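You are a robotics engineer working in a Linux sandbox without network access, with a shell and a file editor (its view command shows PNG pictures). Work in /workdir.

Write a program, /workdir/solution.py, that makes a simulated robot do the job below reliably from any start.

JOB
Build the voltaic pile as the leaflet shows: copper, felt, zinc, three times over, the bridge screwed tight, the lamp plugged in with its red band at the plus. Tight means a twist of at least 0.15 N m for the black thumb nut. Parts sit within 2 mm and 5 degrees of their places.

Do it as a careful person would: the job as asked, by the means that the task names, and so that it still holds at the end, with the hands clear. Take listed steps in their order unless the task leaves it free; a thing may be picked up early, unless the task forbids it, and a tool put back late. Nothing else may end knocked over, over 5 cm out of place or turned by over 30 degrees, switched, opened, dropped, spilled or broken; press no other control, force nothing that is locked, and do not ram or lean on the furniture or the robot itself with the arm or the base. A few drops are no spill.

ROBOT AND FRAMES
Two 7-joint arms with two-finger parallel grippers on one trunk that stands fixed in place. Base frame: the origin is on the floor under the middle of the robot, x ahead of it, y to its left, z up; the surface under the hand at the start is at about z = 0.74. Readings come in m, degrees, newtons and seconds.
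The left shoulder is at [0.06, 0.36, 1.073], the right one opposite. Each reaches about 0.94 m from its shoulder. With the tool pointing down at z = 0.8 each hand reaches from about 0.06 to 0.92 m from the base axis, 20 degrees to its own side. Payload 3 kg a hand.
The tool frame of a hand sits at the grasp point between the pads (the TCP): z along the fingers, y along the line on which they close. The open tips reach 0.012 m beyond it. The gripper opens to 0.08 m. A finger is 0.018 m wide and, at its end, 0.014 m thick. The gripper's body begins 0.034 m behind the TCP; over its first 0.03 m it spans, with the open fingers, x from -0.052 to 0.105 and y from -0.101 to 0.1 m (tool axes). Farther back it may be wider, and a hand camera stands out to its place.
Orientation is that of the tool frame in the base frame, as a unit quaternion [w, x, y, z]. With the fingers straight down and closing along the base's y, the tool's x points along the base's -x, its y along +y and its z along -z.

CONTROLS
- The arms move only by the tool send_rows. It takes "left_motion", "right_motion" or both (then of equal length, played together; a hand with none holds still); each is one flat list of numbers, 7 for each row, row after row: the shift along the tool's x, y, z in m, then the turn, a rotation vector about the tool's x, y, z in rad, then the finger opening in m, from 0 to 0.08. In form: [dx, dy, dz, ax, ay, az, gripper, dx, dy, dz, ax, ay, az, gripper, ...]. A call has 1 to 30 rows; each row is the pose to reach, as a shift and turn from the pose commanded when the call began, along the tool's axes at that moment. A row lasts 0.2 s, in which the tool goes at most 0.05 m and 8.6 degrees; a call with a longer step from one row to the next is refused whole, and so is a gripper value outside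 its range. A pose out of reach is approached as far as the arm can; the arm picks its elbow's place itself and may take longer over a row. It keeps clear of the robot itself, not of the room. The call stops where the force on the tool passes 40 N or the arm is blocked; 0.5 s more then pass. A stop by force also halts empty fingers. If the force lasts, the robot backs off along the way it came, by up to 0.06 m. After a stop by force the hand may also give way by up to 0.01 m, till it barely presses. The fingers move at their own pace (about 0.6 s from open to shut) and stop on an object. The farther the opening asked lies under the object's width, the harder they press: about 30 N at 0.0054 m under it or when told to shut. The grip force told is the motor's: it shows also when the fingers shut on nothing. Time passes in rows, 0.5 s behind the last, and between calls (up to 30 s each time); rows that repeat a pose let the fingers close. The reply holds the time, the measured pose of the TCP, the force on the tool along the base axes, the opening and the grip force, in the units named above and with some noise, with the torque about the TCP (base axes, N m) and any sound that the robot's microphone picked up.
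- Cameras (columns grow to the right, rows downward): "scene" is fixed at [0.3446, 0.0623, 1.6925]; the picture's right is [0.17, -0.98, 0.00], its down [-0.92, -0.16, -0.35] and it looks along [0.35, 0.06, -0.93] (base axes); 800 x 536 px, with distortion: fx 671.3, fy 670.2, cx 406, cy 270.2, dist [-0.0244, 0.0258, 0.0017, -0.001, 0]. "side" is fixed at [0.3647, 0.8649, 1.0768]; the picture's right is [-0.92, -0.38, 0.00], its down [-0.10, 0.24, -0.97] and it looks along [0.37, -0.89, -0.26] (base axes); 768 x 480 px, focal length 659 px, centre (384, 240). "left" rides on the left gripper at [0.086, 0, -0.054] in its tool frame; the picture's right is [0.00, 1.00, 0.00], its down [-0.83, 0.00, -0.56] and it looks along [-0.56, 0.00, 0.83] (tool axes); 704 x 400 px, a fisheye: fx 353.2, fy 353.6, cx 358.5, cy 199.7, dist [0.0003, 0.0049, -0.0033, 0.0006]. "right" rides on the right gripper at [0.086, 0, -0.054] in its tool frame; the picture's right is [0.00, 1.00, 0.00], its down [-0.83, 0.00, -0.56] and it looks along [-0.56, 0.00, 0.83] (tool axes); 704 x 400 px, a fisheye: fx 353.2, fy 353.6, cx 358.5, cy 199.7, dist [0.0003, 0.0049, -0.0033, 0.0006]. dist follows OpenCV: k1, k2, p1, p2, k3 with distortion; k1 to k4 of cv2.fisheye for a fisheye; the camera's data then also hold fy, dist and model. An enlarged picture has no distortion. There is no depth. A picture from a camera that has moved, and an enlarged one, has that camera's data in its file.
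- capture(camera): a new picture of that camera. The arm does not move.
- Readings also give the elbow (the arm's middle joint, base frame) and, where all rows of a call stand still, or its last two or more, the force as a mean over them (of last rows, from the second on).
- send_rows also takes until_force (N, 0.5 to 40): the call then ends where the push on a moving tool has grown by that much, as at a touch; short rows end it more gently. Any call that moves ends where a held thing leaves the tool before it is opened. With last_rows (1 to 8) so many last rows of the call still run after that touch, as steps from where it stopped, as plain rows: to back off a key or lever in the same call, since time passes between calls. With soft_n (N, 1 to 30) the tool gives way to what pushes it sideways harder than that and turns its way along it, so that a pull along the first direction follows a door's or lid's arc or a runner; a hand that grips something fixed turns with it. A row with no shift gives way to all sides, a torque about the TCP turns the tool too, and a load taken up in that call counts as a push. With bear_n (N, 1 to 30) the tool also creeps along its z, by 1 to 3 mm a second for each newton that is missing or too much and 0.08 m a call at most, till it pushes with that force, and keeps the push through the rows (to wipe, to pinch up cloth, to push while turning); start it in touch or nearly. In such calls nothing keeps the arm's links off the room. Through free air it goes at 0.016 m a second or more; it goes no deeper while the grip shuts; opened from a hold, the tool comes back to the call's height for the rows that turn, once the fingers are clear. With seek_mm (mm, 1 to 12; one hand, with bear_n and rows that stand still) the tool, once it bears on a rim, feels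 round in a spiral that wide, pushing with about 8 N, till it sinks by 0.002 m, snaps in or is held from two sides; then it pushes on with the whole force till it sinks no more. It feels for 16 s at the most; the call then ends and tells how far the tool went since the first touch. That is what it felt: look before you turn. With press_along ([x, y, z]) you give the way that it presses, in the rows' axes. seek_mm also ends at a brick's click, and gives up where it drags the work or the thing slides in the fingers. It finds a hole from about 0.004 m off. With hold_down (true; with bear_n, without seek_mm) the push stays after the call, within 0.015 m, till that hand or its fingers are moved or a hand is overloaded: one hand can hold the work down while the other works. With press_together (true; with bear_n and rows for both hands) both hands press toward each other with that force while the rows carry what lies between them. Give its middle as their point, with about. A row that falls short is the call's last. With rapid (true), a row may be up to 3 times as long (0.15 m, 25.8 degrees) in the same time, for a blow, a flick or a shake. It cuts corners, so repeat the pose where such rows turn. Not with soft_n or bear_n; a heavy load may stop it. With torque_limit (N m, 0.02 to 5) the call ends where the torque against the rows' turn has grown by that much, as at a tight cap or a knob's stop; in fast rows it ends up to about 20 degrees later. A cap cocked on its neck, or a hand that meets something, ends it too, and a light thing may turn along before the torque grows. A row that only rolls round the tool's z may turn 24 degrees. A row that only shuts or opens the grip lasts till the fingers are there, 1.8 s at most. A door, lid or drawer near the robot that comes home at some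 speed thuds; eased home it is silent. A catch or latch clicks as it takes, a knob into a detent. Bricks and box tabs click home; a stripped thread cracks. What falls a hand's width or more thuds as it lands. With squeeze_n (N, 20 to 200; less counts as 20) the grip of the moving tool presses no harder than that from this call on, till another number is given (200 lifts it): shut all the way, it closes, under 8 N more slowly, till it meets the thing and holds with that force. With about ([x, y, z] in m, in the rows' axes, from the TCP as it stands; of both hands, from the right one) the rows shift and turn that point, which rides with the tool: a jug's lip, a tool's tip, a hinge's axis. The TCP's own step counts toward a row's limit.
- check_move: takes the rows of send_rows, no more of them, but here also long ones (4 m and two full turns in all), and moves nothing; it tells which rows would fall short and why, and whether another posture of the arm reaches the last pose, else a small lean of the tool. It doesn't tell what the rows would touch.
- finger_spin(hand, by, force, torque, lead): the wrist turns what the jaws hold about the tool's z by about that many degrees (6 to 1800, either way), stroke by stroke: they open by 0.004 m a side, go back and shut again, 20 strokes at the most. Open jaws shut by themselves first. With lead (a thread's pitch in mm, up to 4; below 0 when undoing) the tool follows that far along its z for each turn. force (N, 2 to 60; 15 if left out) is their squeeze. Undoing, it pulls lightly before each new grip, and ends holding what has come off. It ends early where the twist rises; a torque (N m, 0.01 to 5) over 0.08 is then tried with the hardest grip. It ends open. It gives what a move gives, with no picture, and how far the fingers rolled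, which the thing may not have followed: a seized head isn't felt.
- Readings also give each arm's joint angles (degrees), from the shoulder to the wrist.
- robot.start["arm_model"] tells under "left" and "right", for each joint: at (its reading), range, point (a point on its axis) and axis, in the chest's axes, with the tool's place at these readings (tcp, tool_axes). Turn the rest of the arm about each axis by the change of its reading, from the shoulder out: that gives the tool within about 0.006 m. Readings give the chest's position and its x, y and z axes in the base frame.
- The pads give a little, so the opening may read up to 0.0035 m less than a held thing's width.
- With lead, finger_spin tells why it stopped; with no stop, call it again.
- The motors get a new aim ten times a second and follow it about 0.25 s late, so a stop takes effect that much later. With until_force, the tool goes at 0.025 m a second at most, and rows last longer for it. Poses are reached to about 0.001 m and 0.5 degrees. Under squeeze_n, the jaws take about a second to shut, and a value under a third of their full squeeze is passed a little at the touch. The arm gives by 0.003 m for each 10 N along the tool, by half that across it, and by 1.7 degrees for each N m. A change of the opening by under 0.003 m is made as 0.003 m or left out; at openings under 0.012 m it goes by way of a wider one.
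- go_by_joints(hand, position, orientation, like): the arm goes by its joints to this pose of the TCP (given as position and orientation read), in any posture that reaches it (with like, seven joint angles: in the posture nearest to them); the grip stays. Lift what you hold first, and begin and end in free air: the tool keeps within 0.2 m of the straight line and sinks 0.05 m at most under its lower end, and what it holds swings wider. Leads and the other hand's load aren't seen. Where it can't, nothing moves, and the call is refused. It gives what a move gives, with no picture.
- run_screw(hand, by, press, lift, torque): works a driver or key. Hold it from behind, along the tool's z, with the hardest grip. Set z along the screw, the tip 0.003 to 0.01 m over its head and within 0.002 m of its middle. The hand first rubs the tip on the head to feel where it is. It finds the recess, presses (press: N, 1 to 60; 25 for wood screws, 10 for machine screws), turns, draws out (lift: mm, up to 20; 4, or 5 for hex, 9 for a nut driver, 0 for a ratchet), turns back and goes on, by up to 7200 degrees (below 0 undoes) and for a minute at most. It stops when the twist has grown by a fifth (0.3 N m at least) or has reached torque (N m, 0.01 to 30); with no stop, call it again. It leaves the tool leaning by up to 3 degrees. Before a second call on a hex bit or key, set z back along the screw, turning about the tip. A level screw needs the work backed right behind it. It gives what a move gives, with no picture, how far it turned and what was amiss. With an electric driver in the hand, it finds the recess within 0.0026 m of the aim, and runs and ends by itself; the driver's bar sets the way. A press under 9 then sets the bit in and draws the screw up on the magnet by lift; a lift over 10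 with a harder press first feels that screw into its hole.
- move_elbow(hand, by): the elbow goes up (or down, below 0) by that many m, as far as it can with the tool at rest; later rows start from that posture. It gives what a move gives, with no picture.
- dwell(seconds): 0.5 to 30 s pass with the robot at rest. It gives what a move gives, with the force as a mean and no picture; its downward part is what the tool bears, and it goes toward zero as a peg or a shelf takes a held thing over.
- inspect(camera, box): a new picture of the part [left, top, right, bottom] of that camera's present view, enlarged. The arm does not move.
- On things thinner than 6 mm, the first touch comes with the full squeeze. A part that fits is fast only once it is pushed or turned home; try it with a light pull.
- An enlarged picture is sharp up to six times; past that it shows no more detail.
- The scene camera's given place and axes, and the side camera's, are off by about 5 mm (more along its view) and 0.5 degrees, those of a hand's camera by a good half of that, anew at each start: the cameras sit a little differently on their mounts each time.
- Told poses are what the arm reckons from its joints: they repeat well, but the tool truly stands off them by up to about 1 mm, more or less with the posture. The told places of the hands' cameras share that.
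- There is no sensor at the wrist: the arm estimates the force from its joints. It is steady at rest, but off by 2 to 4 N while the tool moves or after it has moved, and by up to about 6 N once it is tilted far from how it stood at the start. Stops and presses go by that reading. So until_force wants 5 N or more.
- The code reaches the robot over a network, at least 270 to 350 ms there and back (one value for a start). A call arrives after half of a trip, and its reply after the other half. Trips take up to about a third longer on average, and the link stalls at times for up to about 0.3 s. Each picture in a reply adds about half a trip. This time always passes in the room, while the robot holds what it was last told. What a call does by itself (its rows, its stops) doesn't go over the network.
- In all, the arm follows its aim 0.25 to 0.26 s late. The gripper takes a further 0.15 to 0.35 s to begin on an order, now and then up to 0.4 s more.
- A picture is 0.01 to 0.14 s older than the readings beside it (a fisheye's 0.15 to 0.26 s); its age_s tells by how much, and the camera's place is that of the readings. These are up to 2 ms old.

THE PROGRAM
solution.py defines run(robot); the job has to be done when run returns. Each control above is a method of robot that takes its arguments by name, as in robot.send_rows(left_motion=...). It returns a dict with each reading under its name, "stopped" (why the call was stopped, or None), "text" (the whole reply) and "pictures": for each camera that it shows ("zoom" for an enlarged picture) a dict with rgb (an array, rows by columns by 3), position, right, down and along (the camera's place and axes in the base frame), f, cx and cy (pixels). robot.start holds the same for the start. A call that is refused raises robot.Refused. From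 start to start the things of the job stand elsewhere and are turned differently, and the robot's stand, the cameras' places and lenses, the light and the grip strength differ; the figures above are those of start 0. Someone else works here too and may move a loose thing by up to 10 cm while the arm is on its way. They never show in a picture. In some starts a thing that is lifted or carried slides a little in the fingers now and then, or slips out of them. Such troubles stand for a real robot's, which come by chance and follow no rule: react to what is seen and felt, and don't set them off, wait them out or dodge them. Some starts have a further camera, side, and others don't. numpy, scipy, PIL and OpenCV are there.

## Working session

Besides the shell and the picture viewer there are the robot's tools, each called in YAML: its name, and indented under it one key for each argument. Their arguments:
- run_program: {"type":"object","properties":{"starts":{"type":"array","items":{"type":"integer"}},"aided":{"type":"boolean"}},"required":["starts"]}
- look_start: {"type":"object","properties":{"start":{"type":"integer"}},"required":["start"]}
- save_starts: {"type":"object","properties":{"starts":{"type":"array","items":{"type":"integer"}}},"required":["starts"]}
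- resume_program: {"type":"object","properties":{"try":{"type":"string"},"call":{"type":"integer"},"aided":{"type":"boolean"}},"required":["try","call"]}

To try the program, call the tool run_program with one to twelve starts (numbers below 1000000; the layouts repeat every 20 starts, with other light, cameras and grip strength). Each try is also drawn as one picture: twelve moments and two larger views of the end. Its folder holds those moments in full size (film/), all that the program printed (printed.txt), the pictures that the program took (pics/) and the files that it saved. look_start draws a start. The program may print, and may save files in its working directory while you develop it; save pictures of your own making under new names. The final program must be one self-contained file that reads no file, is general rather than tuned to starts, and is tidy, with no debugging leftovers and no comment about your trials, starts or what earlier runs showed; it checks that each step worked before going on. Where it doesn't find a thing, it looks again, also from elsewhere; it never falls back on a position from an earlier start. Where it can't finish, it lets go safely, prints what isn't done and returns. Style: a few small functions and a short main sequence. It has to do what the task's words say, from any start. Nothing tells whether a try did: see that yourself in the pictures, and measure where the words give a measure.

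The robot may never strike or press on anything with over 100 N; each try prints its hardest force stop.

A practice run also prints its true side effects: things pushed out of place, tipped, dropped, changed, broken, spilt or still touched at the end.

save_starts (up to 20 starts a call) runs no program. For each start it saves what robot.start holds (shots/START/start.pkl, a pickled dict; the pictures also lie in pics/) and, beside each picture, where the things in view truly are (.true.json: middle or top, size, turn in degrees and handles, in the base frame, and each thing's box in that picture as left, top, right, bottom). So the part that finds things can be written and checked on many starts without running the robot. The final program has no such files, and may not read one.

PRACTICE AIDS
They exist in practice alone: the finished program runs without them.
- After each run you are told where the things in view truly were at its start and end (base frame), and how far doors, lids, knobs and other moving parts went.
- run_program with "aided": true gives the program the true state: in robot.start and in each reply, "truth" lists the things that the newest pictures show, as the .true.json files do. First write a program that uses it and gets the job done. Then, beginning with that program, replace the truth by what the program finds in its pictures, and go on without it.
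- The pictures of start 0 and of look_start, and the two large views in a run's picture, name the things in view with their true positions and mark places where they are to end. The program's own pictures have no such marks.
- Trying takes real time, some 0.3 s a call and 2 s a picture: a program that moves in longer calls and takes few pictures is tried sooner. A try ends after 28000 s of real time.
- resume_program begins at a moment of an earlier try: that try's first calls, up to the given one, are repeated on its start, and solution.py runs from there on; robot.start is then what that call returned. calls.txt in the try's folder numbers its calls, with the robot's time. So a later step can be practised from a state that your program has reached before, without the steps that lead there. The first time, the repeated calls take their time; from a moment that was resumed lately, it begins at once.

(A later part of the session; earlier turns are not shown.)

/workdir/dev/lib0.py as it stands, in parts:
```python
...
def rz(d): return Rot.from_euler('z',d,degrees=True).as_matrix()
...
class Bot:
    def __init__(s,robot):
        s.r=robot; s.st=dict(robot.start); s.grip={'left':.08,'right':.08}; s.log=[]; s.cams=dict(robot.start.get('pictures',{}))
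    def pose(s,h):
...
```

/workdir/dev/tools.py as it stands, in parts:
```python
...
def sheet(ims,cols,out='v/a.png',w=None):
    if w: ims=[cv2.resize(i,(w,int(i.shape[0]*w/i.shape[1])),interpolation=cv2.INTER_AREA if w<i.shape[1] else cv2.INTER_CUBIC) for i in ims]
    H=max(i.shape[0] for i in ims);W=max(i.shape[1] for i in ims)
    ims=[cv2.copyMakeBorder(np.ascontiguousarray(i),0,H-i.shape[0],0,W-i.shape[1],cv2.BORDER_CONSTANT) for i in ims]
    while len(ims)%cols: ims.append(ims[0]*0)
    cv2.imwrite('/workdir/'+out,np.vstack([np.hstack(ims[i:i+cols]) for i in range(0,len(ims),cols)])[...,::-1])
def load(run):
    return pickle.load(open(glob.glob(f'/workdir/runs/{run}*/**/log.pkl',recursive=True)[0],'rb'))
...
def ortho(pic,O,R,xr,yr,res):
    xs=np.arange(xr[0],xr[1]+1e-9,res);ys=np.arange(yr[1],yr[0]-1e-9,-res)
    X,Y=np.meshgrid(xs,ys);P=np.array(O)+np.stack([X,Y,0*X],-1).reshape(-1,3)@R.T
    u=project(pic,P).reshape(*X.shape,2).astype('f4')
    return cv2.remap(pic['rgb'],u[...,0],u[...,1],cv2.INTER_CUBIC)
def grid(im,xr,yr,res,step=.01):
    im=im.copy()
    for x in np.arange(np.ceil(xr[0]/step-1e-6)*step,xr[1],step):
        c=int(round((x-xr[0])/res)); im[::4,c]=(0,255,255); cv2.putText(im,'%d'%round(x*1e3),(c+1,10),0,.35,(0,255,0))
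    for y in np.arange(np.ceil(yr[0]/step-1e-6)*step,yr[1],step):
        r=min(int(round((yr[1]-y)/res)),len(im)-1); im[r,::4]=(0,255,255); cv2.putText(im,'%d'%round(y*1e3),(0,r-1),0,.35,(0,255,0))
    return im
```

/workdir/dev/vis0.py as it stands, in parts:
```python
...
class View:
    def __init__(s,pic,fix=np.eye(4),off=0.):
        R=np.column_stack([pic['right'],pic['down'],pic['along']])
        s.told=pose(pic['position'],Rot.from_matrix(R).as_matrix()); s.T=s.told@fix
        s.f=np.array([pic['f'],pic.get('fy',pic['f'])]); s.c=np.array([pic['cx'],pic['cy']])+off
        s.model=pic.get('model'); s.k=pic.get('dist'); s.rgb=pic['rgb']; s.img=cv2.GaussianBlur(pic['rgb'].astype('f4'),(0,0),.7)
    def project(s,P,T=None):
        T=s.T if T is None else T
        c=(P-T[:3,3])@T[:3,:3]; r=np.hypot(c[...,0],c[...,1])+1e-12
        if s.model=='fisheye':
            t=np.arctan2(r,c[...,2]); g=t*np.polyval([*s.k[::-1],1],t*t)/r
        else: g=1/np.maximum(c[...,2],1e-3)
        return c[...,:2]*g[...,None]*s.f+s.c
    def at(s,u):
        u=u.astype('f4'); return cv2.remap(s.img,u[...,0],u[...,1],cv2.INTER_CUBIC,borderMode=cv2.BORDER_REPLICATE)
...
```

save_starts:
  starts: [40,41,42,43,44,45,46,47,48,49,50,51,52,53,54,55,56,57,58,59]

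```text
shots/40: start.pkl, pics/000_scene.true.json, pics/000_right.true.json, pics/000_left.true.json, pics/000_side.true.json
shots/41: start.pkl, pics/000_scene.true.json, pics/000_right.true.json, pics/000_left.true.json, pics/000_side.true.json
shots/42: start.pkl, pics/000_scene.true.json, pics/000_right.true.json, pics/000_left.true.json, pics/000_side.true.json
shots/43: start.pkl, pics/000_scene.true.json, pics/000_right.true.json, pics/000_left.true.json, pics/000_side.true.json
shots/44: start.pkl, pics/000_scene.true.json, pics/000_right.true.json, pics/000_left.true.json, pics/000_side.true.json
shots/45: start.pkl, pics/000_scene.true.json, pics/000_right.true.json, pics/000_left.true.json, pics/000_side.true.json
shots/46: start.pkl, pics/000_scene.true.json, pics/000_right.true.json, pics/000_left.true.json, pics/000_side.true.json
shots/47: start.pkl, pics/000_scene.true.json, pics/000_right.true.json, pics/000_left.true.json, pics/000_side.true.json
shots/48: start.pkl, pics/000_scene.true.json, pics/000_right.true.json, pics/000_left.true.json, pics/000_side.true.json
shots/49: start.pkl, pics/000_scene.true.json, pics/000_right.true.json, pics/000_left.true.json, pics/000_side.true.json
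shots/50: start.pkl, pics/000_scene.true.json, pics/000_right.true.json, pics/000_left.true.json, pics/000_side.true.json
shots/51: start.pkl, pics/000_scene.true.json, pics/000_right.true.json, pics/000_left.true.json, pics/000_side.true.json
shots/52: start.pkl, pics/000_scene.true.json, pics/000_right.true.json, pics/000_left.true.json, pics/000_side.true.json
shots/53: start.pkl, pics/000_scene.true.json, pics/000_right.true.json, pics/000_left.true.json, pics/000_side.true.json
shots/54: start.pkl, pics/000_scene.true.json, pics/000_right.true.json, pics/000_left.true.json, pics/000_side.true.json
shots/55: start.pkl, pics/000_scene.true.json, pics/000_right.true.json, pics/000_left.true.json, pics/000_side.true.json
shots/56: start.pkl, pics/000_scene.true.json, pics/000_right.true.json, pics/000_left.true.json, pics/000_side.true.json
shots/57: start.pkl, pics/000_scene.true.json, pics/000_right.true.json, pics/000_left.true.json, pics/000_side.true.json
shots/58: start.pkl, pics/000_scene.true.json, pics/000_right.true.json, pics/000_left.true.json, pics/000_side.true.json
shots/59: start.pkl, pics/000_scene.true.json, pics/000_right.true.json, pics/000_left.true.json, pics/000_side.true.json
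```

```bash
cd /workdir/dev; python3 - <<'E'
from tools import *
ims=[]
for i in (2,4,7,9,12,16,19,23,28,31,35,38,45,50,57):
    s=pickle.load(open(f'../shots/{i}/start.pkl','rb'))
    im=ortho(s['pictures']['right'],[0,0,.76],rz(-90),(-.3,.5),(.42,1.0),.0014)
    cv2.putText(im,str(i),(5,25),0,.8,(0,255,0),2); ims.append(im)
sheet(ims,3)
E
```

```text
(no output)
```

View /workdir/v/a.png

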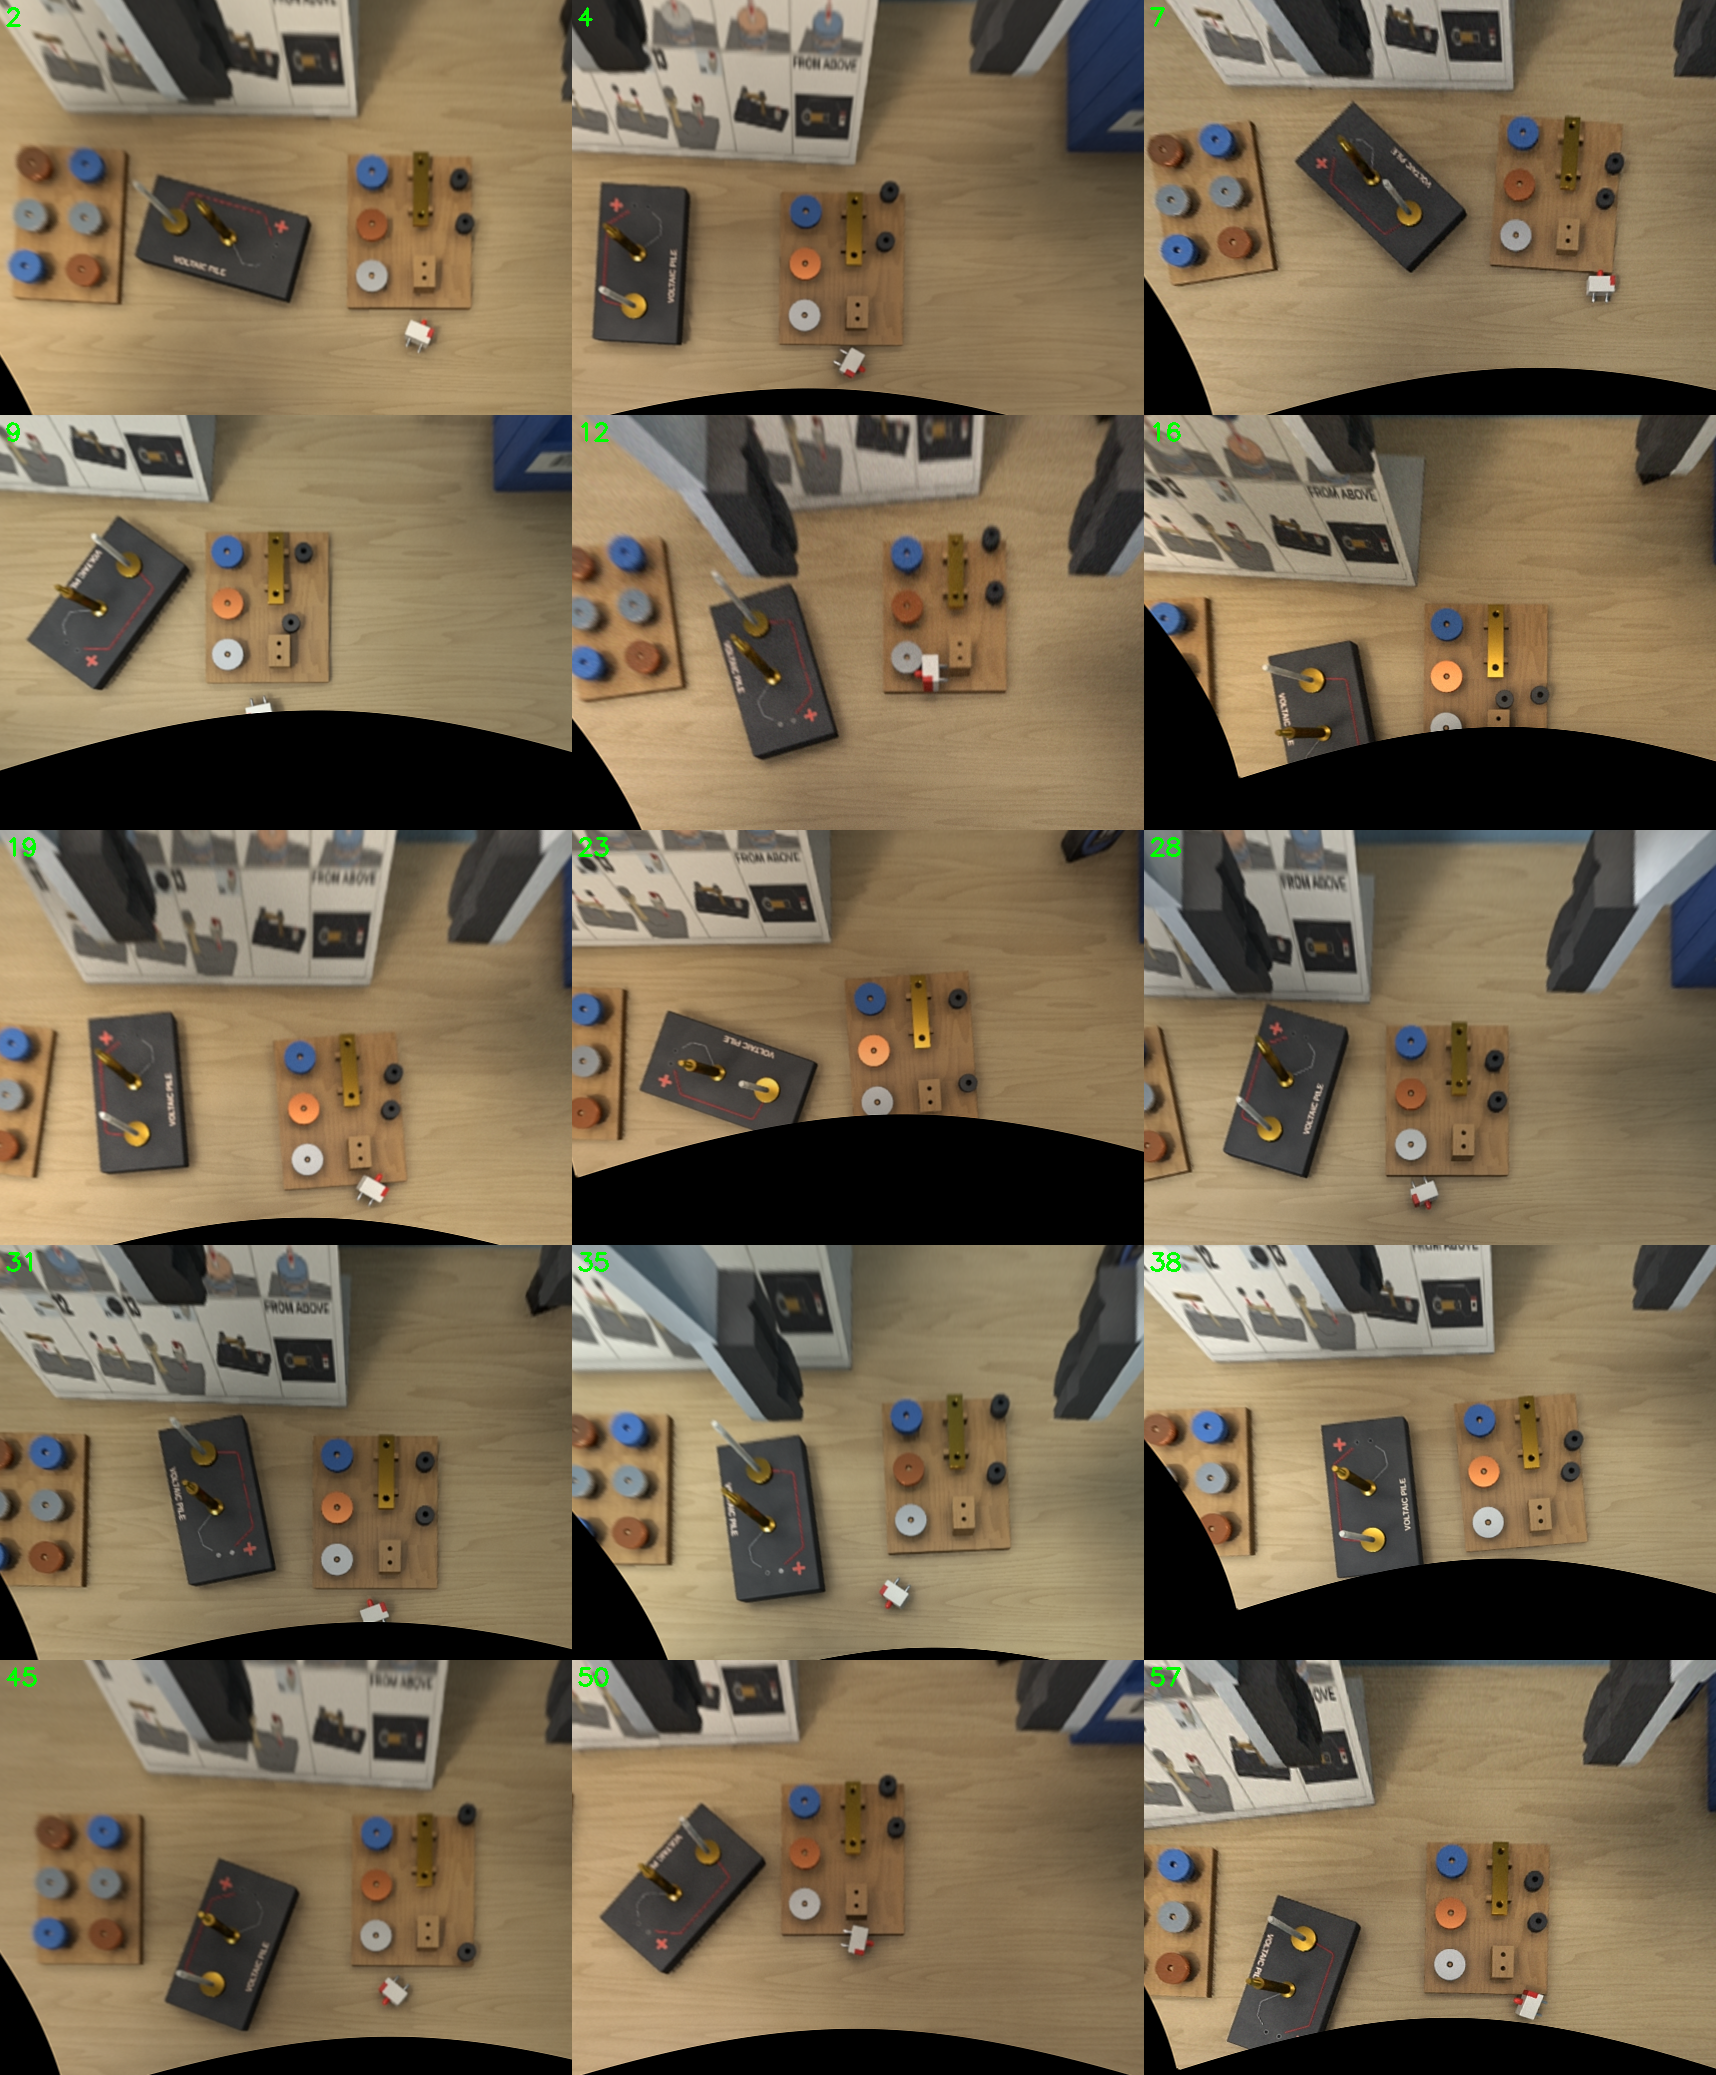

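```bash
cd /workdir/dev; cat >> tools.py <<'E'
import json
def truth(i):
    T={}
    for f in glob.glob(f'/workdir/shots/{i%20}/pics/*.true.json')+glob.glob(f'/workdir/shots/{i%20+20}/pics/*.true.json'):
        for t in json.load(open(f))['things']: T[(t['name'],tuple(t['centre']))]=t
    return list(T.values())
E
python3 - <<'E'
from tools import *
from vis0 import *
import collections
S=collections.defaultdict(list)
def tone(c):
    q=np.log(c+6.); return np.stack([q.mean(-1),q[...,0]-q[...,1],(q[...,0]+q[...,1])/2-q[...,2]],-1)
for i in range(60):
    s=pickle.load(open(f'../shots/{i}/start.pkl','rb'))
    for h in('left','right'):
        v=View(s['pictures'][h]); ref=np.median(tone(v.img[:230,100:600]).reshape(-1,3),0); S['ref'].append(ref)
        def add(n,P):
            u=v.project(P)
            if (u>[60,3]).all() and (u<[640,285]).all(): S[n].append(np.median(tone(v.at(u[None])[0]),0)-ref)
        for t in truth(i):
            n=t['name'];c=np.array(t['centre']);a=np.arange(24)*np.pi/12;e=np.c_[np.cos(a),np.sin(a),0*a]
            if 'disc' in n and 'board' not in n: add(n,c+e*.013+[0,0,.002]); add('board',c+e*.031-[0,0,.011]); add('hole',c+e*.003+[0,0,.002])
            elif 'nut' in n: add(n,c+e*.008+[0,0,.007])
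            elif 'bridge' in n: add(n,c+e*[.025,.004,0]+[0,0,.002])
            elif 'plug' in n: add(n,c+e*.004+[0,0,.01])
            elif 'stand' in n:
                R=rz(t['yaw']);add(n,c+(e*[.09,.04,0])@R.T-[0,0,.02]); add('plus',c+R@[.078,.0345,-.02]+e*.001)
np.set_printoptions(suppress=True,precision=2)
for k,v in S.items(): print(k.ljust(16),len(v),*[np.percentile(np.array(v)[:,j],[0,3,50,97,100]) for j in range(3)])
E
```

```text
ref              120 [4.36 4.66 4.89 5.19 5.32] [-0.03  0.09  0.14  0.19  0.32] [0.19 0.3  0.36 0.45 0.54]
pile stand       98 [-1.05 -1.   -0.73 -0.46 -0.4 ] [-0.14 -0.14 -0.12 -0.11 -0.1 ] [-0.35 -0.35 -0.32 -0.3  -0.29]
plus             106 [-0.94 -0.79 -0.22  0.1   0.14] [-0.06  0.09  0.47  0.63  0.68] [-0.29 -0.22  0.06  0.17  0.18]
copper disc      220 [-1.   -0.93 -0.33  0.34  0.36] [-0.01  0.13  0.33  0.4   0.42] [0.07 0.2  0.38 0.47 0.49]
board            652 [-0.67 -0.58 -0.19 -0.04  0.08] [0.08 0.09 0.11 0.14 0.15] [0.07 0.09 0.17 0.22 0.24]
hole             727 [-1.03 -0.87 -0.32  0.26  0.42] [-0.57 -0.53 -0.1   0.37  0.41] [-1.01 -0.98 -0.28  0.43  0.51]
felt disc        237 [-0.65 -0.56 -0.25 -0.02  0.04] [-0.58 -0.57 -0.55 -0.36 -0.18] [-1.04 -1.02 -0.98 -0.8  -0.48]
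zinc disc        224 [-0.4  -0.35  0.11  0.45  0.52] [-0.21 -0.2  -0.15 -0.13 -0.08] [-0.42 -0.41 -0.35 -0.31 -0.24]
brass bridge     81 [-1.21 -1.18 -0.68 -0.15  0.19] [-0.02 -0.02  0.12  0.15  0.15] [0.49 0.51 0.86 0.93 0.96]
black thumb nut  141 [-1.33 -1.25 -0.77 -0.5  -0.46] [-0.18 -0.15 -0.12 -0.    0.08] [-0.39 -0.36 -0.31 -0.05  0.08]
lamp plug        46 [0.09 0.13 0.49 0.56 0.58] [-0.14 -0.13 -0.12 -0.11 -0.11] [-0.3  -0.3  -0.29 -0.27 -0.26]
```

```bash
cd /workdir/dev; python3 - <<'E'
from tools import *
from vis0 import *
ims=[]
for i in (1,5,8,11,14,19):
    s=pickle.load(open(f'../shots/{i}/start.pkl','rb'))
    b=[t for t in truth(i) if 'bridge' in t['name']][0]['centre']
    xr,yr=(.0,1.1),(-.6,.7)
    im=grid(ortho(s['pictures']['scene'],[0,0,.74],np.eye(3),xr,yr,.0022),xr,yr,.0022,.1)
    cv2.putText(im,str(i),(5,45),0,.8,(0,255,0),2); ims.append(im); print(i,b,s['pictures']['scene']['position'])
sheet(ims,3)
E
```

```text
1 [0.686, -0.142, 0.759] [0.5644 0.2509 1.7375]
5 [0.735, -0.29, 0.759] [0.7005 0.234  1.7252]
8 [0.685, -0.14, 0.759] [ 0.6868 -0.1822  1.6967]
11 [0.685, -0.24, 0.759] [ 0.6807 -0.0066  1.7561]
14 [0.685, -0.19, 0.759] [ 0.7276 -0.2138  1.6993]
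19 [0.671, -0.188, 0.759] [ 0.6711 -0.0399  1.7541]
```

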